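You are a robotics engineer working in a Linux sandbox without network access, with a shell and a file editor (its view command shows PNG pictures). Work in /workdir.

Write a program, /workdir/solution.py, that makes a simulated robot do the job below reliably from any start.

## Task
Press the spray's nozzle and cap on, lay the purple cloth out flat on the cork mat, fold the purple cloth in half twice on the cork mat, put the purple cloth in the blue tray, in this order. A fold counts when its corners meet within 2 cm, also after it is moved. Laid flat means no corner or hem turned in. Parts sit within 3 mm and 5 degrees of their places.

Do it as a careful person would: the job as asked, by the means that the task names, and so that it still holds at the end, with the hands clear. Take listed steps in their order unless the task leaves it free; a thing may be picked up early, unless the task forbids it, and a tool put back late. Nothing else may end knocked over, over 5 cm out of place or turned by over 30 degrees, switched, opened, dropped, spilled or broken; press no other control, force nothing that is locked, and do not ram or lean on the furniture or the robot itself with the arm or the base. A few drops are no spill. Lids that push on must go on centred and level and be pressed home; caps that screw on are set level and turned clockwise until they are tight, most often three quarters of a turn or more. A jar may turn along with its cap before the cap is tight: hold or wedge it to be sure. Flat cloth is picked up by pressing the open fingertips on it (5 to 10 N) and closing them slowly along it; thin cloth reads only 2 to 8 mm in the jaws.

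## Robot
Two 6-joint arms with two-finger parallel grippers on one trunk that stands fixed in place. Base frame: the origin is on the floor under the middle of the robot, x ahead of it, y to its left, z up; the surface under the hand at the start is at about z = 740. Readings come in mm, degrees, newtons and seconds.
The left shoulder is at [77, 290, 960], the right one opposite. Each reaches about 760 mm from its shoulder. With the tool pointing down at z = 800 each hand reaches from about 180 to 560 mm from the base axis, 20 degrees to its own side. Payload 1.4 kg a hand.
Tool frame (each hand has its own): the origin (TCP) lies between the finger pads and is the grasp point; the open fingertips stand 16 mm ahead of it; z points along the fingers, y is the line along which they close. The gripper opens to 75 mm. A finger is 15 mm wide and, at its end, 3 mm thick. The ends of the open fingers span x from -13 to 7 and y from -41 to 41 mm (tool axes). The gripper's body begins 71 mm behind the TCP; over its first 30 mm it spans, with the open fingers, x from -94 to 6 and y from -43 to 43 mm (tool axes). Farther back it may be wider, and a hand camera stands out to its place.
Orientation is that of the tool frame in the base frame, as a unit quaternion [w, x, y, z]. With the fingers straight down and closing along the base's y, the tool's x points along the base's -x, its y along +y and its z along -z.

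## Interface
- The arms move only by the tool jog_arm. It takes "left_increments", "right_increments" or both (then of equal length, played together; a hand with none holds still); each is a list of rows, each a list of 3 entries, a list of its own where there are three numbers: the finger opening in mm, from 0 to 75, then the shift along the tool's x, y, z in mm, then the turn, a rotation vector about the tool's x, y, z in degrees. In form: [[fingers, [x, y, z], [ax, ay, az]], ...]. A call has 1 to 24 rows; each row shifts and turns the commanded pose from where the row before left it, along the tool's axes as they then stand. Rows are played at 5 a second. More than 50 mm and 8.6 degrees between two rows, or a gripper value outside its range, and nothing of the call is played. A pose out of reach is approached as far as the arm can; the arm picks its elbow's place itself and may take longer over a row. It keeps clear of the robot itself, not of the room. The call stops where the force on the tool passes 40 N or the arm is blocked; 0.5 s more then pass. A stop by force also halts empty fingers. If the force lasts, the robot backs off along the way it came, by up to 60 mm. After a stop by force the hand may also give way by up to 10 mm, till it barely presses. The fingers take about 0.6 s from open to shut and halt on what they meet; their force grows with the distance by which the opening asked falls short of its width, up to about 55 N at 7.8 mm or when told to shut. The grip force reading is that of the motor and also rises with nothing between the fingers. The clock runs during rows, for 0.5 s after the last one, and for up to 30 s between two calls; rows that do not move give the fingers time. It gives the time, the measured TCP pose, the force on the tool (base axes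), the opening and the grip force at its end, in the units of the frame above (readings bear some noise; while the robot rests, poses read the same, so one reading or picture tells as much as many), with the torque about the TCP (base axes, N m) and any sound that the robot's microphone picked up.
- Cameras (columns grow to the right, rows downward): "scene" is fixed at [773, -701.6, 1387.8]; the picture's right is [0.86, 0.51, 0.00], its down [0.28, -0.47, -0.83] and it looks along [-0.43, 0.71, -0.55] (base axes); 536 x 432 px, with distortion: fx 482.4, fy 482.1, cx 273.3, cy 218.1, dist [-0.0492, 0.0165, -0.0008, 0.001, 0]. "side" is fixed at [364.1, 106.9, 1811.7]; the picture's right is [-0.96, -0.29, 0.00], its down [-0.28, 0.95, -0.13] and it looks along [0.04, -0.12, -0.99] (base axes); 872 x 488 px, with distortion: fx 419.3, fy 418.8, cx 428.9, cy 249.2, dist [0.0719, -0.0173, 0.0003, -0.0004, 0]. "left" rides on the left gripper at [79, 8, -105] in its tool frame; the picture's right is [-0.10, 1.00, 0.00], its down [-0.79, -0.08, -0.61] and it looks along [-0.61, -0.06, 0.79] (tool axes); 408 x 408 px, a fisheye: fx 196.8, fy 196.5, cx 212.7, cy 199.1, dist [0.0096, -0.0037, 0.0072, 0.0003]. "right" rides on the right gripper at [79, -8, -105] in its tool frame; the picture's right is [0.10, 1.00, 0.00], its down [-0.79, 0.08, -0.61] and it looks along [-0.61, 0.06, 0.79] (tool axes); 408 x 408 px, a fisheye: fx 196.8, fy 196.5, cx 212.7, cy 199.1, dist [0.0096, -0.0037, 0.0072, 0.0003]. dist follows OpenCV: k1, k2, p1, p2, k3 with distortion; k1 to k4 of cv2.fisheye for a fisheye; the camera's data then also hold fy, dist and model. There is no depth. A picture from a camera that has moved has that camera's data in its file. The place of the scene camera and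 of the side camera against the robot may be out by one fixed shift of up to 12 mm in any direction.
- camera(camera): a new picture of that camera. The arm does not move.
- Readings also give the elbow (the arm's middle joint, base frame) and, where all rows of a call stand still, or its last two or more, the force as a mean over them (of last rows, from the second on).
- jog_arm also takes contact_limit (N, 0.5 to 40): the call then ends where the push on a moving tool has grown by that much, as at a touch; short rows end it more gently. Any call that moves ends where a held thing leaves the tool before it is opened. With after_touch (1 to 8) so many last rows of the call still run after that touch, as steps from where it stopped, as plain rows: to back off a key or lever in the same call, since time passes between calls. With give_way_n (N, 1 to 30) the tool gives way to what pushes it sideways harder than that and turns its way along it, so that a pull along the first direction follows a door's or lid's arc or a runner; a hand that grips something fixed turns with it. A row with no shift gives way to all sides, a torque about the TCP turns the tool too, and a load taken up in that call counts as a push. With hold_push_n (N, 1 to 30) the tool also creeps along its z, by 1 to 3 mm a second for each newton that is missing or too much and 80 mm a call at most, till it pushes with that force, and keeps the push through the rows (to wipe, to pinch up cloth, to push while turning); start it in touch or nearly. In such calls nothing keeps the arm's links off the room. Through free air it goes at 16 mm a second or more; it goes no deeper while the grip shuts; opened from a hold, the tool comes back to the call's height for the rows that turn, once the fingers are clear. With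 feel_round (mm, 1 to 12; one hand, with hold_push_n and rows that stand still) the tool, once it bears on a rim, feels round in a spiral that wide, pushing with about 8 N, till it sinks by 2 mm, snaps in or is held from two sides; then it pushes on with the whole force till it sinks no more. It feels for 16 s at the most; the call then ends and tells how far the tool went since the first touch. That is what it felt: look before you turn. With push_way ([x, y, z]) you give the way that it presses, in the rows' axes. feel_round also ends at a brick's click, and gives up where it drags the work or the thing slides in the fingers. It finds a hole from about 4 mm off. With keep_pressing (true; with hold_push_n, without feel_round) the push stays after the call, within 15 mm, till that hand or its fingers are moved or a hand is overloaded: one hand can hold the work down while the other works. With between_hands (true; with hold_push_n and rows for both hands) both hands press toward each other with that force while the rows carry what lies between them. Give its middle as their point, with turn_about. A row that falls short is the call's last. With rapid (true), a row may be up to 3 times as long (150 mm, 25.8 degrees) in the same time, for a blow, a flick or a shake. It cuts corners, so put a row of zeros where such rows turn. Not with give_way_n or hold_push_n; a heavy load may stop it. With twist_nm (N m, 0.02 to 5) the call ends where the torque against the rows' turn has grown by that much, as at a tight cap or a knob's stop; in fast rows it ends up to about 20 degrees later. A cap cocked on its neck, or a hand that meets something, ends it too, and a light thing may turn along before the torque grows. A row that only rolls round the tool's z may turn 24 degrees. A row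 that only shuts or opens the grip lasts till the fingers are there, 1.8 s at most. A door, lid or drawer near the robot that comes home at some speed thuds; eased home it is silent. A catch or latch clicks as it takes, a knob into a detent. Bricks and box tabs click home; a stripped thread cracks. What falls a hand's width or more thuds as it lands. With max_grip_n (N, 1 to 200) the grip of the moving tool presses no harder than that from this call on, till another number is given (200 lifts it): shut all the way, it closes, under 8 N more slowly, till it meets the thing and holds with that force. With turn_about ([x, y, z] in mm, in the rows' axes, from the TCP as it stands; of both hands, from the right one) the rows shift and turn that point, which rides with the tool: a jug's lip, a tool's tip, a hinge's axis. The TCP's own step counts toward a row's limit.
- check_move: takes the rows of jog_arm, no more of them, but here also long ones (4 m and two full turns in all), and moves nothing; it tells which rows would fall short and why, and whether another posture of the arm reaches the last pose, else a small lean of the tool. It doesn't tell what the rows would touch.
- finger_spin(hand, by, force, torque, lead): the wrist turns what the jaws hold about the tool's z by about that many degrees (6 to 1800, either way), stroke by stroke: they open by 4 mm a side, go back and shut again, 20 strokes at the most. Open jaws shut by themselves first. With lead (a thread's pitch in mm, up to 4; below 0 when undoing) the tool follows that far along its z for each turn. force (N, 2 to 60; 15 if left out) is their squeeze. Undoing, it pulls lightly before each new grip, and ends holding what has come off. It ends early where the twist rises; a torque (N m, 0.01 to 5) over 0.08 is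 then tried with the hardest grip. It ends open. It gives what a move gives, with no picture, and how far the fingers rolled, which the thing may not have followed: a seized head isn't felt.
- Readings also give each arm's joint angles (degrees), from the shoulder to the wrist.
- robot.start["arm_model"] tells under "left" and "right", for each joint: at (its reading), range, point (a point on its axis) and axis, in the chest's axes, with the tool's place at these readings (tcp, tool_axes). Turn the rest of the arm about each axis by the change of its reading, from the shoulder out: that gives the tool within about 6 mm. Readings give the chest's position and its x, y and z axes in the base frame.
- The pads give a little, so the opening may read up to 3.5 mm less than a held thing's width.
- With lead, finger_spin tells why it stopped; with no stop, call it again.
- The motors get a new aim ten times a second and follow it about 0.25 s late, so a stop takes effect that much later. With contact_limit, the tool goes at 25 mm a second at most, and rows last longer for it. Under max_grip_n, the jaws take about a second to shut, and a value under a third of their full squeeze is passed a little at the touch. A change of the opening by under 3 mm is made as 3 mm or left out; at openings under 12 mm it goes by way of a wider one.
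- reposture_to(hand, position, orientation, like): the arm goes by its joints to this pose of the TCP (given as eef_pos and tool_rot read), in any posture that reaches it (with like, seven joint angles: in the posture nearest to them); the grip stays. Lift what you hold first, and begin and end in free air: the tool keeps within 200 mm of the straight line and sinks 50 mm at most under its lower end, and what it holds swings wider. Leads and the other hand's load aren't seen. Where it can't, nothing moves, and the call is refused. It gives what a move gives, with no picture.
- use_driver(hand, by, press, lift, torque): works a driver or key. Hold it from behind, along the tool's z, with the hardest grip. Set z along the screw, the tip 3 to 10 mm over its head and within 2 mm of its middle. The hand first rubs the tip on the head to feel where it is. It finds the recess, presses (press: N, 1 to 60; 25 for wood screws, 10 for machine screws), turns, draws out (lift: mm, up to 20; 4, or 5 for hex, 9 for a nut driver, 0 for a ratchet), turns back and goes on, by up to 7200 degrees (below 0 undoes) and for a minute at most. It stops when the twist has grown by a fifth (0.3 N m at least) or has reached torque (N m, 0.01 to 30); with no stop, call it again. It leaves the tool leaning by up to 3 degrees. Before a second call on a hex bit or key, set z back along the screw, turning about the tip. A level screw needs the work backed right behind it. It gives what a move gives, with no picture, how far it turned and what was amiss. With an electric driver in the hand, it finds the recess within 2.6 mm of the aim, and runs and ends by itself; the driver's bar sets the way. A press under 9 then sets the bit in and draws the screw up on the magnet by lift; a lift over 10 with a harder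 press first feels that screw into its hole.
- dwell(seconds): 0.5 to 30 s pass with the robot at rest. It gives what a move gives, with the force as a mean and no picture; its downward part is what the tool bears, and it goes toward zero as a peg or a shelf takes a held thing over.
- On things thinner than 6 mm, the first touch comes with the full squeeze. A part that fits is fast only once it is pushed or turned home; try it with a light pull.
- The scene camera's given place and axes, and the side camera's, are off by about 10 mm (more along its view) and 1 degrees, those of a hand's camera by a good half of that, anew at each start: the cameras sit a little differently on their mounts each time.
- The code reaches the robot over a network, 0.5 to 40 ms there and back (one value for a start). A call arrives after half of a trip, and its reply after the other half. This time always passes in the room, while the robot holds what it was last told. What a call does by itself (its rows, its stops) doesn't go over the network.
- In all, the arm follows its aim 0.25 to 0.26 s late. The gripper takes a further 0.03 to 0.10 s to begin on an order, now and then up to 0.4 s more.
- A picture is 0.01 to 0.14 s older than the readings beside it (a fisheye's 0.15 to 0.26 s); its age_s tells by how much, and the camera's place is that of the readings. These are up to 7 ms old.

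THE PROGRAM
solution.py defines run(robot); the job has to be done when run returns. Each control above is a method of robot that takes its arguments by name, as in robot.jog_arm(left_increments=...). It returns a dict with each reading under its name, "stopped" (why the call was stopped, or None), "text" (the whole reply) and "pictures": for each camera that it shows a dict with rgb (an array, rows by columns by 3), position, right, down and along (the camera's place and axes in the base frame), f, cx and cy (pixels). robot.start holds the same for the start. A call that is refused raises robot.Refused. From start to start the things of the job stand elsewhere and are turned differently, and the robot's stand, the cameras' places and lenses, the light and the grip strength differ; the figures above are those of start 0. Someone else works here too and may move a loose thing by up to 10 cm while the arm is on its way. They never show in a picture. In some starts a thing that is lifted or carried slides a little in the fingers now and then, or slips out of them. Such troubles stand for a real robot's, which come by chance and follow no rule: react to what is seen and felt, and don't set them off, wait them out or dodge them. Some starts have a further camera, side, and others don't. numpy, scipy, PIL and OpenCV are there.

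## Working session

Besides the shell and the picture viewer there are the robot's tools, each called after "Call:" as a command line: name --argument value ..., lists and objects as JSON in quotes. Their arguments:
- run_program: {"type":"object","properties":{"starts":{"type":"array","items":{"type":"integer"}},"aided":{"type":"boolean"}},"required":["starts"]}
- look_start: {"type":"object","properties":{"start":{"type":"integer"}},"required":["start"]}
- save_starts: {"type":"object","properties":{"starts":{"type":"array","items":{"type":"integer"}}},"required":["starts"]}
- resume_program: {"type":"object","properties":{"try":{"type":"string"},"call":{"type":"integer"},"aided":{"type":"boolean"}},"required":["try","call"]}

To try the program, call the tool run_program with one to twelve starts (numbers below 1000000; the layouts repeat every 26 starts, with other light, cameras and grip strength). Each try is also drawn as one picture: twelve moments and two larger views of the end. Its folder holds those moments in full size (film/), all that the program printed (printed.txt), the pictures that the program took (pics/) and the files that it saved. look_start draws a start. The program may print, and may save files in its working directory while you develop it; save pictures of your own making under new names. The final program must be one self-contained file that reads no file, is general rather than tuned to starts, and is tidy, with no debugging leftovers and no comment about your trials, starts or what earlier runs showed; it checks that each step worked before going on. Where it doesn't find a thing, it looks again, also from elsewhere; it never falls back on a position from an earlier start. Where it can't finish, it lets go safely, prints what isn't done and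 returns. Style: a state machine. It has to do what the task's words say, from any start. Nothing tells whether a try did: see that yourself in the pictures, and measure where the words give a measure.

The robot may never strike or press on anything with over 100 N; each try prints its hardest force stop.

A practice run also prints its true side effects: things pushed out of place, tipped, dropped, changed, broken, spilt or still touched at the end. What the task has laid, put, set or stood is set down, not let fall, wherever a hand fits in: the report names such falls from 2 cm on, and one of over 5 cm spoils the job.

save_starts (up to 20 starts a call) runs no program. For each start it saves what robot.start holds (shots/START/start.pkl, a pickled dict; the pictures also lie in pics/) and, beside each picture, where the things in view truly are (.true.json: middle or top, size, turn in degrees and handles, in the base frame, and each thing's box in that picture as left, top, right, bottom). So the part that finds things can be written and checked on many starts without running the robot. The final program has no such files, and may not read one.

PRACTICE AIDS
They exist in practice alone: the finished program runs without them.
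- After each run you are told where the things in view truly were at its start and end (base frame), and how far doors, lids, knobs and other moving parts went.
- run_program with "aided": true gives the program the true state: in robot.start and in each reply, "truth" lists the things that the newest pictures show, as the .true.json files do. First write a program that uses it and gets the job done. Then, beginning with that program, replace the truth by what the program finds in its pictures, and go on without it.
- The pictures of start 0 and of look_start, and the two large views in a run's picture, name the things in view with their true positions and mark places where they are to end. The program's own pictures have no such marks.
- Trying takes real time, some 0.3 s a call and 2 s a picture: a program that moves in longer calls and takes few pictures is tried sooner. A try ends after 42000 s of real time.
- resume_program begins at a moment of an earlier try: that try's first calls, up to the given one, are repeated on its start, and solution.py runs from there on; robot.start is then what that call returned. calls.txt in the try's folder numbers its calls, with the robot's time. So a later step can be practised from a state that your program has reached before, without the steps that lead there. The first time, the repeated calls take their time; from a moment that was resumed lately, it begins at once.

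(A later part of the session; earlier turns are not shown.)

```bash
cd /workdir; wc -l src/*.py; cat /tmp/fl; cat tools/dev.sh
```

```text
   188 src/arm.py
    42 src/arm0.py
   223 src/calib.py
   287 src/cloth.py
   136 src/clothsee.py
    97 src/dev.py
    14 src/dev0.py
    87 src/exp_base.py
   136 src/exp_classic.py
    27 src/exp_damage.py
    11 src/exp_edge.py
    42 src/exp_fold.py
   104 src/exp_fold2.py
    50 src/exp_fold3.py
    42 src/exp_job.py
    57 src/exp_lift2.py
    25 src/exp_mirror.py
    47 src/exp_mount.py
   124 src/exp_old2.py
    27 src/exp_prim.py
    43 src/exp_rake.py
    26 src/exp_rel.py
    38 src/exp_scoop.py
     7 src/exp_spray.py
    16 src/exp_two.py
   296 src/fold.py
   176 src/fold_crease.py
   228 src/fold_ctx10.py
   176 src/fold_old.py
   208 src/fold_slay.py
   242 src/fold_twohand.py
   319 src/job.py
   301 src/job_crease.py
   302 src/job_ctx10.py
   302 src/job_old.py
   302 src/job_slay.py
   138 src/kin.py
    26 src/main.py
   182 src/parts.py
   163 src/plan.py
   142 src/slay.py
   247 src/spray.py
    70 src/view.py
  5716 total
NOSPRAY=1;LOOP=1;CLOSE=1;TMAX=1000;CHECK=('fold_first','take_end','stow_cloth');PAR.update(short=190,quarter=220);DRAW=dict(spread=dict(fine=[(20.,36.),(16.,30.),(20.,44.)]),fold1=dict(pre=[0.,20.],depth1=[19.,21.],sink1=[2.,6.]),fold2=dict(depth2=[20.,23.],lean2=[40.,20.]),stow=dict(in3=[26.,40.,40.],how3=['rake','stroke']))
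#!/bin/bash
# usage: dev.sh "python settings"   (dev build of the state machine)
cd /workdir; (cat src/kin.py src/view.py src/calib.py src/arm.py src/plan.py src/parts.py src/spray.py src/clothsee.py src/cloth.py src/fold.py src/job.py src/main.py src/dev.py src/exp_base.py src/exp_job.py src/exp_fold3.py $EXTRA; echo "STOP=();CHECK=()"; echo "$1") > solution.py; python3 -m py_compile solution.py
```

```bash
cd /workdir; cat src/fold.py
```

```text
# ---------------------------------------------------------------- folding and stowing
# For a fold, corners are taken by their edges, led over an arc and laid on the other corners.

class Hold:
    """A corner of the cloth, from which one edge runs along a way and the other to a side.

    To take it, one finger pins the cloth at some depth while the other rakes the edge that lies across the way toward it."""

    OUTSIDE, INSET = 10.0, 14.0

    def __init__(self, quad, way, side, depth):
        axis = np.abs(unit(quad.ways) @ way).argmax() % 2
        line = unit(quad.ways[axis] - quad.ways[axis + 2])
        self.way = line * np.sign(line @ way)
        self.side = np.cross(UP, self.way) * np.sign(np.cross(UP, self.way) @ side)
        self.corner, self.depth = quad.corners[(quad.corners @ (self.way + self.side)).argmin()], depth

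    @property
    def pin(self):
        return self.corner + self.way * self.depth + self.side * self.INSET

    def grid(self, onward, aside):
        """Points on the mat at distances from the corner; rows run along the way."""
        return at_height(self.corner, MAT_Z + 2.0) + onward[:, None, None] * self.way + aside[None, :, None] * self.side

    def sight(self, views, sideways=True):
        """Put the corner where views show it."""
        steps = np.arange(-70.0, 90.0)
        grid = self.grid(steps, steps)
        cloth, ground = (np.max([view.sample(kind(view.image), grid) for view in views], axis=0) for kind in (purple, bare))
        patches = blobs(ndimage.binary_opening((cloth > 0.5) & (ground < 0.5), iterations=2), 600)
        if not patches:
            raise Failed("the cloth's corner is not to be seen")
        cells = np.argwhere(patches[0])
        tip, edges = cells[cells.sum(1).argmin()], []
        for axis in (0, 1):
            lines = np.arange(tip[1 - axis] + 6, min(tip[1 - axis] + 30, len(steps)))
            edges.append(np.median(patches[0].argmax(axis)[lines]) if len(lines) else tip[axis])
        onward, aside = (tip + edges) / 2.0 + steps[0] - 0.5
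        self.corner = self.corner + onward * self.way + aside * self.side * sideways
        tag(views[-1], 'corner'); log('   corner', ints([onward, aside]), at_corner(self))


def rake_postures(holds):
    """Postures with level jaws that close along the holds' ways."""
    tilts = np.arange(-35.0, 56.0, 2.5)
    options = {arm: np.vstack([tool_axes(np.full_like(tilts, heading(hold.way) + turn), tilts) for turn in (-90.0, 90.0)])
               for arm, hold in holds.items()}
    costs = {arm: np.tile((tilts - 12.0) ** 2 / 40.0, 2) + 0.2 * np.abs(wrap(heading(-options[arm][..., 0]) - outward(arm, hold.pin)))
             for arm, hold in holds.items()}
    spots = {arm: hold.pin - hold.way * hold.depth * 0.7 for arm, hold in holds.items()}
    postures, cost = best_postures(spots, options, costs, (0.0, 60.0))
    if cost > 1000.0:
        raise Failed("the cloth's corners are out of reach")
    return spots, postures


def rake(rig, holds, postures, dip, push, clear=14.0):
    """Press the fingertips down, the raking one a dip lower, and shut the jaws toward the pins.

    The hand leads against the finger's friction, and presses less as the jaws come together."""
    def pose(arm, opening, height, ahead=0.0, share=1.0):
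        way = holds[arm].way
        axes = from_rotvec(np.cross(way, UP) * np.degrees(share * dip / max(opening, 16.0))) @ postures[arm]
        return tip_pose(holds[arm].pin + way * (ahead - opening / 2.0) + UP * (height - dip / 2.0), axes)

    def command(arm, goal, force):
        give = arm.kin.deflection(arm.q, arm.LINK_GIVE + arm.MOTOR_GIVE) * -force
        (point, axes), (aim, aim_axes) = hovers[arm], arm.aimed
        return goal[0] + aim - point + give[:3], from_rotvec(give[3:]) @ aim_axes @ axes.T @ goal[1]

    first = max(hold.depth + hold.OUTSIDE for hold in holds.values())
    hovers = {arm: pose(arm, first, clear) for arm in holds}
    rig.play({arm: path(arm.aimed, hovers[arm], 15.0) + [None] for arm in holds}, dict.fromkeys(holds, [first]))
    for _ in range(2):
        settle(rig, hovers)
    rows = [(first, height, 0.0, 1.0, push * share) for height, share in zip([7.0] + [2.0] * 5, (0.0, 0.0, 0.5, 1.0, 1.0, 1.0))]
    for k, opening in enumerate(np.linspace(first, SHUT, 10)[1:]):
        share = np.interp(opening, (4.0, 16.0), (0.25, 1.0))
        rows.append((opening, 2.0, 2.0 * min(k + 1, 3) * share, share, push * share))
    rig.play({arm: [command(arm, pose(arm, *row[:4]), row[4]) for row in rows] + [None] * 3 for arm in holds},
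             dict.fromkeys(holds, [row[0] for row in rows]), exact=True, max_grip_n=200.0)
    log('   rake', [(arm.side[0], h.depth, yt(postures[arm]), ints(rot(2, -heading(h.way)) @ (tip_of(arm.pose) - h.pin)), arm.width, round(arm.force[2])) for arm, h in holds.items()])


def take(rig, seen, holds, layers=1):
    """Look at corners from close by, take them and lift them a little. A hand that gets nothing tries again, farther in."""
    empty = holds
    for views in (seen.views, [], []):
        spots, postures = rake_postures(empty)
        for arm, view in hover(rig, seen, spots, postures).items():
            holds[arm].sight(views + [view], bool(views))
        rake(rig, empty, postures, PAR['dips'][layers - 1], PAR['pushes'][layers - 1])
        rise(rig, list(empty), UP * 14.0)
        held('taken', holds)
        empty = {arm: hold for arm, hold in holds.items() if arm not in holding(rig)}
        if not empty:
            return
        for arm, hold in empty.items():
            arm.fingers(30.0, 3)
            hold.depth += 4.0
    raise Failed("the fingers did not get the cloth")


def let_fall(rig, ways, opening=24.0, sweep=22.0, sink=0.0):
    """Open the jaws forward along ways, the front finger sinking by so much at most, and draw them on, which lays the held edges over."""
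    def pose(arm, width, onward):
        (point, axes), way = arm.aimed, ways[arm]
        drop = abs(axes[2, 1]) * width
        return point + way * (onward + abs(axes[:, 1] @ way) * width / 2.0) + UP * (max(drop - sink, 0.0) - drop / 2.0), axes

    rows = [(width, 0.0) for width in np.linspace(SHUT, opening, 5)[1:]] + [(opening, sweep * k / 6.0) for k in range(7)]
    rig.play({arm: [pose(arm, *row) for row in rows] for arm in ways}, dict.fromkeys(ways, [row[0] for row in rows]))
    rise(rig, list(ways), UP * 50.0)


def put_back(rig, arm, hold):
    """Lay a corner down where it was taken."""
    rig.play({arm: path(arm.aimed, tip_pose(hold.pin + UP * 10.0, arm.aimed[1]), 12.0)})
    let_fall(rig, {arm: -hold.way}, 24.0, 0.0)
    lying('put', {arm: hold})


def take_pair(rig, seen, hold):
    """Take two corners that lie on each other with the right hand. The left hand's camera shows if the lower one stays behind."""
    arm = rig.right
    for _ in range(4):
        take(rig, seen, {arm: hold}, 2)
        rise(rig, [arm], UP * 32.0 + hold.way * 8.0)
        glide(rig, {rig.left: (hold.corner + vec(-60.0, 200.0, 190.0), tool_axes(-50.0, 15.0))})
        view, spots = rig.left.glimpse(), hold.grid(np.arange(14.0, 36.0), np.arange(6.0, 26.0))
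        cloth, ground = (np.mean(view.sample(kind(view.image), spots) > 0.5) for kind in (purple, bare))
        tag(view, 'under'); log('   under', round(float(cloth), 2), round(float(ground), 2)); held('lifted', {arm: hold})
        if arm in holding(rig) and ground >= cloth:
            return
        put_back(rig, arm, hold)
        hold.depth += PAR['more2']
    raise Failed("the fingers did not get both layers")


def leaning(axes, way, degrees):
    """A posture leaned so that the hand's body leads along a way."""
    return from_rotvec(np.cross(UP, way) * degrees) @ axes


def fold_away(rig, holds, goals, pull):
    """Draw the cloth nearer by its held near corners, and lay these on the far ones."""
    def go(starts, ends, stages, step=16.0):
        """Stages are shares of the ways from starts to ends, heights and leans."""
        carry(rig, {arm: [starts[arm] + (ends[arm] - starts[arm]) * share + UP * height for share, height, _ in stages] for arm in holds},
              {arm: [leaning(postures[arm], -back, lean) for *_, lean in stages] for arm in holds}, step)

    def ends():
        return {arm: goal.pin - goal.way * PAR['overs'][0] for arm, goal in goals.items()}

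    postures = {arm: tool_axes(heading(-arm.axes[:, 0]), 12.0) for arm in holds}
    first = {arm: at_height(tip_of(arm.pose), MAT_Z) for arm in holds}
    back = -sum(hold.way for hold in holds.values()) / 2.0
    level = np.clip(min(point[0] for point in first.values()) - 235.0, 0.0, pull)
    starts, top = {arm: point + back * level for arm, point in first.items()}, max(22.0, np.sqrt((pull - level) * 330.0))
    go(first, starts, [(0.03, 22.0, 0.0), (0.35, 22.0, 0.0), (0.7, 22.0, 0.0), (1.0, 22.0, 0.0), (1.0, top, 0.0)], 14.0)
    for goal in goals.values():
        goal.corner = goal.corner + back * max(pull - 15.0, 0.0)
    held('pulled', holds); lying('far', goals, False)
    go(starts, ends(), [(0.04, max(35.0, top), 0.0), (0.2, max(70.0, top), 0.0), (0.42, max(115.0, top), 0.0), (0.6, 98.0, 0.0), (0.74, 70.0, 0.0)])
    for arm, goal in goals.items():
        goal.sight([arm.glimpse()])
    height, lean = PAR['hx'], PAR['lean1']
    go(starts, ends(), [(0.9, height + 22.0, lean), (1.0, height, lean)], 10.0)
    settle(rig, {arm: tip_pose(end + UP * height, arm.aimed[1]) for arm, end in ends().items()})
    lying('down', goals, False)
    let_fall(rig, {arm: -goal.way for arm, goal in goals.items()}, sink=PAR['sink1'])
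    lying('laid', goals)


def fold_across(rig, hold, goal):
    """Lay the held end of the once folded cloth on its other end.

    The hand swings low and wide about the loose end of the new crease, so that the rest of the flap rolls over after it.
    A stage is the hand's bearing from there, its height, its distance against that at the start, and its turn, lean and added tilt."""
    arm = rig.right
    start, end = at_height(tip_of(arm.pose), MAT_Z), goal.pin - goal.way * PAR['overs'][1]
    first, middle = np.degrees(np.arcsin(-arm.axes[2, 0])), (start + end) / 2.0
    leans = np.arange(PAR['lean2'], -11.0, -5.0)
    last = np.array([leaning(tool_axes(heading(hold.way) + 90.0, first - 15.0), hold.way, lean) for lean in leans])
    most = leans[(strain(arm, *tip_pose(end + hold.way * 20.0 + UP * 14.0, last)) + np.arange(len(leans)) * 10.0).argmin()]
    log('   lean', most)
    for stages in PAR['arc2']:
        points, postures = [], []
        for bearing, height, share, turn, lean, tilt in stages:
            level = np.sqrt(share ** 2 - (max(height - 14.0, 0.0) / norm(start - middle)) ** 2)
            points.append(middle + rot(2, bearing) @ (start - middle) * level + UP * height)
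            postures.append(rot(2, turn) @ leaning(tool_axes(heading(hold.way) + 90.0, first + tilt), hold.way, min(lean, most)))
        carry(rig, {arm: points}, {arm: postures}, 13.0)
        both('arc', arm, hold, goal, postures[-1])
    settle(rig, {arm: tip_pose(points[-1], arm.aimed[1])})
    lying('down', {arm: goal}, False)
    let_fall(rig, {arm: hold.way}, *PAR['fall2'])
    lying('laid', {arm: goal})


def crease_postures(tips, way, tilt, further=()):
    """Postures for pinching at spots with the jaws closing exactly along a way."""
    postures, cost = pinch_postures({arm: (tip, way, *further) for arm, tip in tips.items()}, 3.0, tilt)
    if cost > 1000.0:
        raise Failed("the cloth's middle is out of reach")
    return {arm: rot(2, wrap(2.0 * (heading(way) - heading(axes[:, 1]))) / 2.0) @ axes for arm, axes in postures.items()}


def over_tray(rig, sights):
    """Views by the left hand's camera from places (x, y from the mat's middle) and yaws, one after the other."""
    for x, y, yaw in sights:
        pose = vec(min(rig.mat.centre[0], 500.0) + x, rig.mat.centre[1] + y, 1000.0), tool_axes(yaw, 35.0)
        glide(rig, {rig.left: pose, rig.right: home(rig.right)}, {rig.left: [OPEN]})
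        yield rig.left.look()


def find_tray(rig):
    """Place the tray by the left hand's camera and the fixed ones, from as many places as it takes."""
    views = [view for view in map(rig.look, rig.fixed) if view.placed]
    for view in over_tray(rig, [(0.0, 260.0, 15.0), (-60.0, 300.0, 0.0), (20.0, 150.0, 40.0)]):
        views.append(view)
        tray = Tray.find([view], rig.mat) or Tray.find(views, rig.mat)
        if tray is not None:
            return tray
    raise Failed("the tray is not to be seen")


def pinch_crease(rig, seen, arm, offset):
    """Take the twice folded cloth by its last crease, at an offset from the middle toward the loose end. Returns the way that it faces.

    One finger pins the cloth while the other rakes the crease toward it."""
    quad, inside, outside = Quad(seen), PAR['in3'], 12.0
    if PAR['how3'] == 'rake':
        hold = Hold(quad, along(-90.0), along(180.0), inside)
        hold.INSET = 73.0 - offset
        spots, postures = rake_postures({arm: hold})
        hover(rig, seen, spots, postures)
        rake(rig, {arm: hold}, postures, 3.5, 11.0, 24.0)
        check_grip(rig, [arm], inside + outside)
        stack('rake', arm)
        return -hold.way
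    side = np.cross(quad.ways, UP)[:, 1].argmax()
    way, spot = unit(np.cross(quad.ways[side], UP)), quad.corners[side] + quad.ways[side] / 2.0 - offset * unit(quad.ways[side])
    tips = {arm: seen.points[norm(seen.points - spot).argmin()] - way * (inside - outside) / 2.0}
    postures = {arm: tool_axes(heading(way) - 90.0, 25.0)}
    if strain(arm, *tip_pose(tips[arm], postures[arm])) > 1000.0:
        postures = crease_postures(tips, way, 25.0)
    hover(rig, seen, tips, postures)
    lower(rig, tips, postures, inside + outside, 22.0, 2)
    stroke(rig, {arm: -way * (inside + outside) / 2.0}, (inside + outside, SHUT), 8.0)
    check_grip(rig, [arm], inside + outside)
    stack('rake', arm)
    return way


def tow(rig, arm, way, offset):
    """Draw the folded cloth, low and crease first, over the tray's rim, and lay it down inside.

    Held off its middle, it trails at a slant. The hand sets out and arrives along that slant, so that the cloth ends square in the tray."""
    slant = rot(2, -np.degrees(np.arctan2(offset, 62.0)))
    lane, end = slant @ rig.tray.axes[:, 1], rig.tray.centre + rig.tray.axes @ vec(offset - 16.0, 62.0, 0.0)
    start, rim = tip_of(arm.aimed), end - lane * 165.0
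    t = np.linspace(0.0, 1.0, 9)[1:, None]
    curve = (1 - t) ** 3 * start + 3 * t * (1 - t) ** 2 * (start + slant @ way * 30.0) + 3 * t ** 2 * (1 - t) * (rim - lane * 60.0) + t ** 3 * rim
    points = [at_height(point, MAT_Z + height) for point, height in zip(curve, PAR['h3'])]
    points += [end - lane * short + UP * height for short, height in PAR['prof3']]
    yaws = heading(np.vstack([slant @ way, np.diff([start] + points, axis=0)]) @ slant) - 90.0
    yaws = ndimage.gaussian_filter1d(yaws, 1.5, mode="nearest")[1:]
    wishes = [leaning(tool_axes(0.7 * yaw, np.clip((norm((point - arm.kin.base)[:2]) - 470.0) / 4.2, 25.0, 52.0)), way, PAR['lean3'])
              for point, yaw in zip(points, yaws)]
    for part in (slice(0, 4), slice(4, 8), slice(8, 10), slice(10, 12)):
        carry(rig, {arm: points[part]}, {arm: wishes[part]}, 14.0)
        stack('tow', arm)
    let_fall(rig, {arm: rig.tray.axes[:, 1]}, *PAR['fall3'])
    stack('free', arm)


def eye_on(rig, point, bearing, elevation, distance=170.0):
    """A view of a point from as near as a hand's camera gets to a bearing and an elevation, or None."""
    options = []
    for arm in rig.arms:
        mount = arm.model.camera_mount()[0]
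        for turn, more, farther in ((0, 0, 0), (-15, 0, 0), (15, 0, 0), (0, 15, 0), (0, 0, 60), (-30, 0, 40), (30, 0, 40), (0, 15, 90)):
            way = along(bearing + turn) * np.cos(np.radians(elevation + more)) + UP * np.sin(np.radians(elevation + more))
            points, sight = point + way * (distance + farther) - POSTURES @ mount, -way @ POSTURES
            cost = strain(arm, points, POSTURES, (0.0, -30.0)) + abs(turn) + more + 0.3 * farther + 0.1 * np.abs(TILTS - 20.0)
            cost += 40.0 * np.abs(sight[:, 1]) + 1000.0 * ((sight[:, 0] < -0.45) | (sight[:, 0] > 0.2) | (sight[:, 2] < 0.7))
            options.append((cost.min(), arm, points[cost.argmin()], POSTURES[cost.argmin()]))
    cost, arm, *pose = min(options, key=lambda option: option[0])
    if cost > 1000.0:
        return None
    glide(rig, {each: pose if each is arm else home(each) for each in rig.arms}, {arm: [OPEN]})
    return arm.look()
```

```bash
cd /workdir; cat src/job.py src/main.py
```

```text
# ---------------------------------------------------------------- the job

class Job:
    """The state machine. Each state does one step, checks it and returns the next state."""

    # Places over the mat's middle (x, y outward, z) and postures (yaw, tilt, lean) from which a hand sees the mat.
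    SIGHTS = [(-80, 250, 250, -20, 0, 0), (-20, 150, 200, -60, 15, 0), (40, 130, 185, 20, 25, 10), (-60, 110, 130, -90, -15, 10),
              (-60, 120, 230, 40, -10, -15), (60, 200, 220, -30, 35, 0), (-110, 170, 185, -30, 10, -20)]
    # Places (x, y from the mat's middle) and postures (yaw, tilt) from which the right hand sees the spray's parts.
    LOOKOUTS = [(-150, -230, -15, 0), (-40, -330, 35, 20), (0, -150, -45, 20), (60, -200, -10, 35), (-100, -100, 0, 10),
                (-100, -380, 60, -5), (-140, -140, -70, -15)]

    def __init__(self, robot):
        self.rig = Rig(robot)
        self.left, self.right = self.rig.arms
        self.loose = [Nozzle, Cap]
        self.bottle = self.part = self.seen = self.hold = self.goal = None
        self.held_last, self.areas = [], []
        self.visits, self.recheck = {}, self.locate_tray

    def count(self, name, most):
        """Count one more go at something, and give up if there have been too many."""
        self.visits[name] = self.visits.get(name, 0) + 1
        if self.visits[name] > most:
            raise GiveUp(f"{name} did not work in {most} goes")
        return self.visits[name]

    def calibrate(self):
        """Find the mat, and fit both arms' models and the fixed cameras to it."""
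        rig = self.rig
        self.count("finding the mat", 3)
        rig.mat = Mat.find([View(rig.picture(name)) for name in rig.fixed])
        if rig.mat is None:
            raise Failed("the mat is not to be seen")
        middle = vec(np.clip(rig.mat.centre[0], 420.0, 470.0), *rig.mat.centre[1:])
        glide(rig, {arm: home(arm) for arm in rig.arms}, {arm: [OPEN] for arm in rig.arms})
        for arm in rig.arms:
            side = arm.kin.sign
            for x, y, z, yaw, tilt, lean in self.SIGHTS:
                pose = middle + vec(x, side * y, z), tool_axes(side * yaw, tilt, side * lean)
                if arm.margin(*pose) > 2.0:
                    glide(rig, {arm: pose})
                    arm.look()
            glide(rig, {arm: home(arm)})
            if len(arm.model.poses) < 4:
                raise Failed(f"the {arm.side} hand's camera does not show the mat")
        return self.find_parts

    def find_parts(self):
        """Look over the bench for the bottle and the loose parts."""
        rig, arm, kind = self.rig, self.right, self.loose[0]
        go = self.count(f"putting the {kind.name} on", 9)
        views = [rig.look("scene")]
        views = views if rig.fixed["scene"] is not None else []
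        wanted = [each for each in (Cap, Bottle, Nozzle) if each in self.loose + [Bottle] and not isinstance(arm.held, each)]
        rig.posts = {}
        for x, y, yaw, tilt in self.LOOKOUTS:
            pose = vec(max(min(rig.mat.centre[0], 500.0) + x, 290.0), rig.mat.centre[1] + y, 985.0), tool_axes(yaw, tilt)
            if strain(arm, *pose) < 1000.0:
                glide(rig, {arm: pose}, None if arm.held else {arm: [OPEN]})
                views.append(arm.look())
            if len(views) > 3:
                found = {}
                for each in wanted:
                    found[each] = each.find(views, rig.mat, [part for part in found.values() if part])
                if all(found.values()):
                    break
        st('found', 'bottle', 'nozzle', 'cap')
        rig.posts = {part.name: part.post for part in found.values() if part}
        if found[Bottle] is None:
            raise Failed("the bottle is not to be seen standing on the bench")
        self.bottle, self.part = found[Bottle], found.get(kind)
        self.bottle.orient(views)
        return self.push_part if arm.held else self.inspect_part if self.part else self.check_part

    def inspect_part(self):
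        """See from close by how the part rests."""
        arm, part, views = self.right, self.part, []
        out = outward(arm, part.centre)
        for turn in (-35.0, 35.0, None, 90.0, -90.0):
            turn = wrap(2.0 * (heading(self.part.axis) - out)) / 2.0 if turn is None else turn
            views.append(peek(arm, part.centre, out + turn))
            if len(views) > 1:
                self.part = type(part).rested(views, self.rig.mat, part.centre, (3.5, 1.5, 0.5, 0.2))
                log('   inspect', self.part.centre, self.part.axis, [round(self.part.agreement(view), 2) for view in views])
                st('seen', part.name)
                if max(self.part.agreement(view) for view in views[-2:]) < 0.6:
                    raise Failed(f"the {part.name} is not where it was seen")
                if self.part.orient(views):
                    self.rig.posts[part.name] = self.part.post
                    return self.take_part if self.part.axis[2] < -0.7 else self.turn_part
        raise Failed(f"the {part.name}'s open end is not to be seen")

    def turn_part(self):
        self.count(f"standing the {self.part.name} up", 8)
        self.part = turn_over(self.right, self.part)
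        return self.inspect_part

    def take_part(self):
        """Pick the standing part up with a tilt of the hand that also suits the push."""
        arm, part = self.right, self.part
        picks = grasp_poses(arm, part, FINE)[1] + 0.1 * np.abs(wrap(FINE_YAWS - outward(arm, part.centre)))
        puts = pressing_costs(arm, self.bottle, part.seat + part.hold, FINE)
        costs = picks + puts.reshape(-1, 72).min(1).repeat(72) + np.abs(FINE_TILTS - 10.0)
        log('   take', yt(FINE[costs.argmin()]), costs.min(), picks[costs.argmin()])
        awkward = costs.min() > puts.min() + 100.0 or FINE_TILTS[costs.argmin()] > max(FINE_TILTS[puts.argmin()], 10.0) + 6.0
        if awkward and norm(part.centre - free_spot(self.rig, part)) > 80.0:
            self.count(f"fetching the {part.name}", 4)
            grasp(arm, part, FINE[(picks + np.abs(FINE_TILTS - 10.0)).argmin()])
            self.part = type(part)(put_aside(arm) + UP * part.height)
            return self.inspect_part
        grasp(arm, part, FINE[costs.argmin()])
        return self.push_part

    def push_part(self):
        if not push_on(self.right, self.bottle):
            put_aside(self.right)
            raise Failed("the part did not go on the bottle")
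        let_go(self.right)
        return self.check_part

    def check_part(self):
        """Measure how high the part sits on the bottle."""
        arm, bottle, kind = self.right, self.bottle, self.loose[0]
        views = [peek(arm, bottle.foot + UP * 80.0, outward(arm, bottle.centre) + turn) for turn in (55.0, -55.0)]
        bottle.fit(views, (3.0, 1.0, 0.3, 0.1))
        self.rig.posts["bottle"] = bottle.post
        seat = bottle.foot + UP * (kind.seat + kind.length / 2)
        part = kind(seat + UP * 8.0, -UP).fit(views, (3.5, 1.0, 0.3, 0.1), [UP])
        proud = part.centre[2] - seat[2]
        log('RESULT', kind.name, part.centre - seat, [round(each.agreement(view), 2) for view in views for each in (part, bottle)])
        st('end', kind.name, 'bottle')
        if max(part.agreement(view) for view in views) < 0.45:
            raise Failed(f"the {kind.name} is not on the bottle")
        if proud > 1.8 and self.count(f"pressing the {kind.name} home", 99) <= 3:
            press_home(arm, bottle, kind)
            return self.check_part
        if proud > 3.0:
            raise GiveUp(f"the {kind.name} sits {proud:.0f} mm too high")
        self.loose.pop(0)
        return self.find_parts if self.loose else self.locate_tray

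    def locate_tray(self):
        self.count("finding the tray", 4)
        self.rig.tray = find_tray(self.rig)
        return self.look_at_cloth

    def shun_bottle(self, margin):
        place, radius, top = self.bottle.post
        self.rig.posts = {"bottle": (place, radius + margin, top + margin / 2.0)}

    def on_mat(self, points):
        return (np.abs(self.rig.mat.local(points)) < MAT_HALF + 2.0).all()

    def look_at_cloth(self):
        """Tell from the cloth's outline whether it lies flat on the mat, or else how to open it further."""
        self.count("laying the cloth flat", 70)
        self.recheck = self.look_at_cloth
        self.shun_bottle(22.0)
        seen = self.seen = survey(self.rig)
        quad = Quad(seen)
        show(seen, quad, 'look')
        leeway = min(sum(area > 0.9 for area in self.areas), 3)
        straight = quad.sides.min() > SIDE - 20.0 - leeway and max(quad.gaps.max(), quad.wobble) < 12.5 + leeway
        if straight and seen.area > 0.928 - 0.003 * leeway and self.on_mat(quad.corners):
            self.held_last, self.areas = [], []
            return self.fold_first
        self.areas.append(seen.area)
        stuck = len(self.areas) > 4 and max(self.areas[-4:]) < min(max(self.areas[:-4]) + 0.03, 0.88)
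        away = np.abs(self.rig.mat.local(seen.centre)).max() > 170.0
        return self.fetch_cloth if stuck or away else self.spread_cloth

    def fetch_cloth(self):
        """Bring the cloth to the mat with one hand, which also shakes its folds out."""
        self.held_last, self.areas = [], []
        fetch(self.rig, self.seen, sorted(self.seen.corners, key=lambda corner: norm(corner.point - self.rig.mat.centre) + corner.angle))
        return self.look_at_cloth

    def spread_cloth(self):
        """Spread the cloth from two corners. While it stays doubled, pinch farther in, which takes the upper layer alone."""
        doubled = len(self.areas) > 1 and self.areas[-1] < min(self.areas[-2] + 0.05, 0.72)
        draw('spread')
        if self.seen.area > 0.66 and not doubled:
            return self.spread_from(self.seen.corners, *PAR['fine'])
        return self.spread_from(self.seen.corners, 46.0 if doubled else 26.0, 44.0)

    def spread_from(self, corners, depth, opening):
        grips = choose_grips(self.rig, self.seen, corners, self.held_last, depth)
        if grips is None:
            return self.fetch_cloth
        unlike, tips, postures = grips
        mark(tips, unlike)
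        self.held_last = list(tips.values())
        self.held_last = spread(self.rig, self.seen, tips, postures, opening)
        return self.look_at_cloth

    def fold_first(self):
        """Fold the near edge onto the far one, and leave the strip at the near side of the mat."""
        rig, quad = self.rig, Quad(self.seen)
        self.count("folding the cloth", 14)
        before(); draw('fold1')
        self.shun_bottle(8.0)
        bottom = Hold(quad, along(-90.0), along(180.0), PAR['pre'])
        if PAR['pre'] and strain(self.left, *tip_pose(bottom.pin, tool_axes(0.0, 35.0))) < 1000.0:
            take(rig, self.seen, {self.left: bottom})
            put_back(rig, self.left, bottom)
        holds = {arm: Hold(quad, along(0.0), along(-90.0 * arm.kin.sign), PAR['depth1']) for arm in rig.arms}
        take(rig, self.seen, holds)
        goals = {arm: Hold(quad, along(180.0), hold.side, hold.depth) for arm, hold in holds.items()}
        fold_away(rig, holds, goals, max(quad.corners[:, 0].max() - strip_edge(rig), 0.0))
        return self.check_first

    def check_first(self):
        """Where one half juts out beyond the other, the outline is wider or longer than half the cloth."""
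        self.recheck = self.check_first
        self.seen = survey(self.rig)
        quad = Quad(self.seen)
        show(self.seen, quad, 'fold1')
        short, long = np.sort(quad.sides).reshape(2, 2)
        if not (self.on_mat(quad.corners) and 135.0 < short[0] and short[1] < PAR['short'] and SIDE - 14.0 < long[0] and long[1] < SIDE + PAR['long']):
            return self.start_over("the first fold's corners do not meet", self.open_strip)
        return self.take_end

    def open_strip(self):
        """Spread the once folded cloth from the corners of its upper half."""
        return self.spread_from([corner for corner in self.seen.corners if corner.point[0] > self.seen.centre[0]], 36.0, 44.0)

    def open_square(self):
        """Shake the twice folded cloth out from the loose corner of its top layer."""
        loose = along(-45.0)
        fetch(self.rig, self.seen, sorted(self.seen.corners, key=lambda corner: -corner.point @ loose), 42.0)
        return self.look_at_cloth

    def take_end(self):
        """Take the strip's left end by its loose corners."""
        draw('fold2')
        self.hold, self.goal = (Hold(Quad(self.seen), along(way), along(180.0), PAR['depth2']) for way in (-90.0, 90.0))
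        self.goal.sight(self.seen.views)
        take_pair(self.rig, self.seen, self.hold)
        self.goal.depth = self.hold.depth
        return self.fold_second

    def fold_second(self):
        """Fold the strip's left end onto its right one."""
        fold_across(self.rig, self.hold, self.goal)
        return self.check_second

    def neat(self, quad):
        """Whether an outline is that of four layers with their corners together."""
        return 128.0 < quad.sides.min() and quad.sides.max() < PAR['quarter']

    def check_second(self):
        self.recheck = self.check_second
        self.seen = survey(self.rig)
        quad = Quad(self.seen)
        show(self.seen, quad, 'fold2')
        if not (self.on_mat(quad.corners) and self.neat(quad)):
            return self.start_over("the second fold's corners do not meet", self.open_square)
        return self.stow_cloth

    def stow_cloth(self):
        rig = self.rig
        self.count("putting the cloth in the tray", 10)
        rig.tray = find_tray(rig)
        draw('stow')
        offset = np.clip(750.0 - rig.tray.centre[0], 15.0, PAR['g3'])
        tow(rig, self.left, pinch_crease(rig, self.seen, self.left, offset), offset)
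        return self.check_tray

    def check_tray(self):
        """See that the cloth lies inside the tray and is still folded."""
        rig = self.rig
        self.recheck = self.check_tray
        views = list(over_tray(rig, [(30.0, 230.0, 25.0), (20.0, 370.0, -10.0)]))
        seen = outline_in(views, self.seen.plan, Tray.FLOOR + 3.0)
        if seen is None:
            return self.start_over("the cloth is not in the tray", self.look_at_cloth)
        self.seen = seen
        quad = Quad(seen)
        show(seen, quad, 'tray')
        if np.abs(rig.tray.local(seen.points)).max() > Tray.HALF + 4.0 or not self.neat(quad):
            return self.start_over("the cloth does not lie folded in the tray", self.open_square)
        return self.finish

    def start_over(self, reason, state):
        print(f"{reason}: laying it out again")
        self.held_last, self.areas, self.recheck = [], [], self.look_at_cloth
        return state

    def finish(self):
        glide(self.rig, {arm: home(arm) for arm in self.rig.arms})
        print("The nozzle and the cap are on, and the cloth lies in the tray, folded twice.")

    def recover(self):
        """Get the hands clear after a step that did not work, and start again from what is to be seen."""
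        rig = self.rig
        if rig.mat is None:
            return self.calibrate
        if not self.loose:
            self.put_cloth_down()
        for arm in rig.arms:
            if arm.held is None and arm.width < 30.0:
                arm.fingers(arm.width + 20.0, 3)
            if arm.point[2] < 940.0:
                arm.move(at_height(arm.point, min(arm.point[2] + 100.0, 950.0)), arm.axes, step=15.0)
        return self.find_parts if self.loose else self.recheck

    def put_cloth_down(self):
        """Lay down a cloth that is still held."""
        arms = holding(self.rig)
        if len(arms) == 2:
            self.rig.play({arm: path(arm.aimed, tip_pose(at_height(tip_of(arm.aimed), MAT_Z + 25.0), arm.aimed[1]), 20.0) for arm in arms})
            release(self.rig, arms)
        elif arms:
            other = self.left if arms[0] is self.right else self.right
            glide(self.rig, {other: home(other)}, {other: [OPEN]})
            drape(self.rig, arms[0])

    def stand_down(self, reason):
        """Let go of everything safely and tell what is left undone."""
        try:
            if self.right.held is not None:
                put_aside(self.right)
            self.recover()
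        except (Failed, self.rig.robot.Refused) as trouble:
            print(f"The hands could not be got clear: {trouble}")
        undone = [f"the {kind.name} is not on" for kind in self.loose] + ["the cloth does not lie folded twice in the tray"]
        print(f"Not done: {', '.join(undone)} ({reason}).")


def run(robot):
    job = Job(robot)
    state = job.calibrate
    try:
        while state is not None:
            try:
                state = state()
            except (Failed, robot.Refused) as trouble:
                print(f"{state.__name__}: {trouble}")
                job.count("recovering", 60)
                state = job.recover
    except GiveUp as reason:
        job.stand_down(reason)
```

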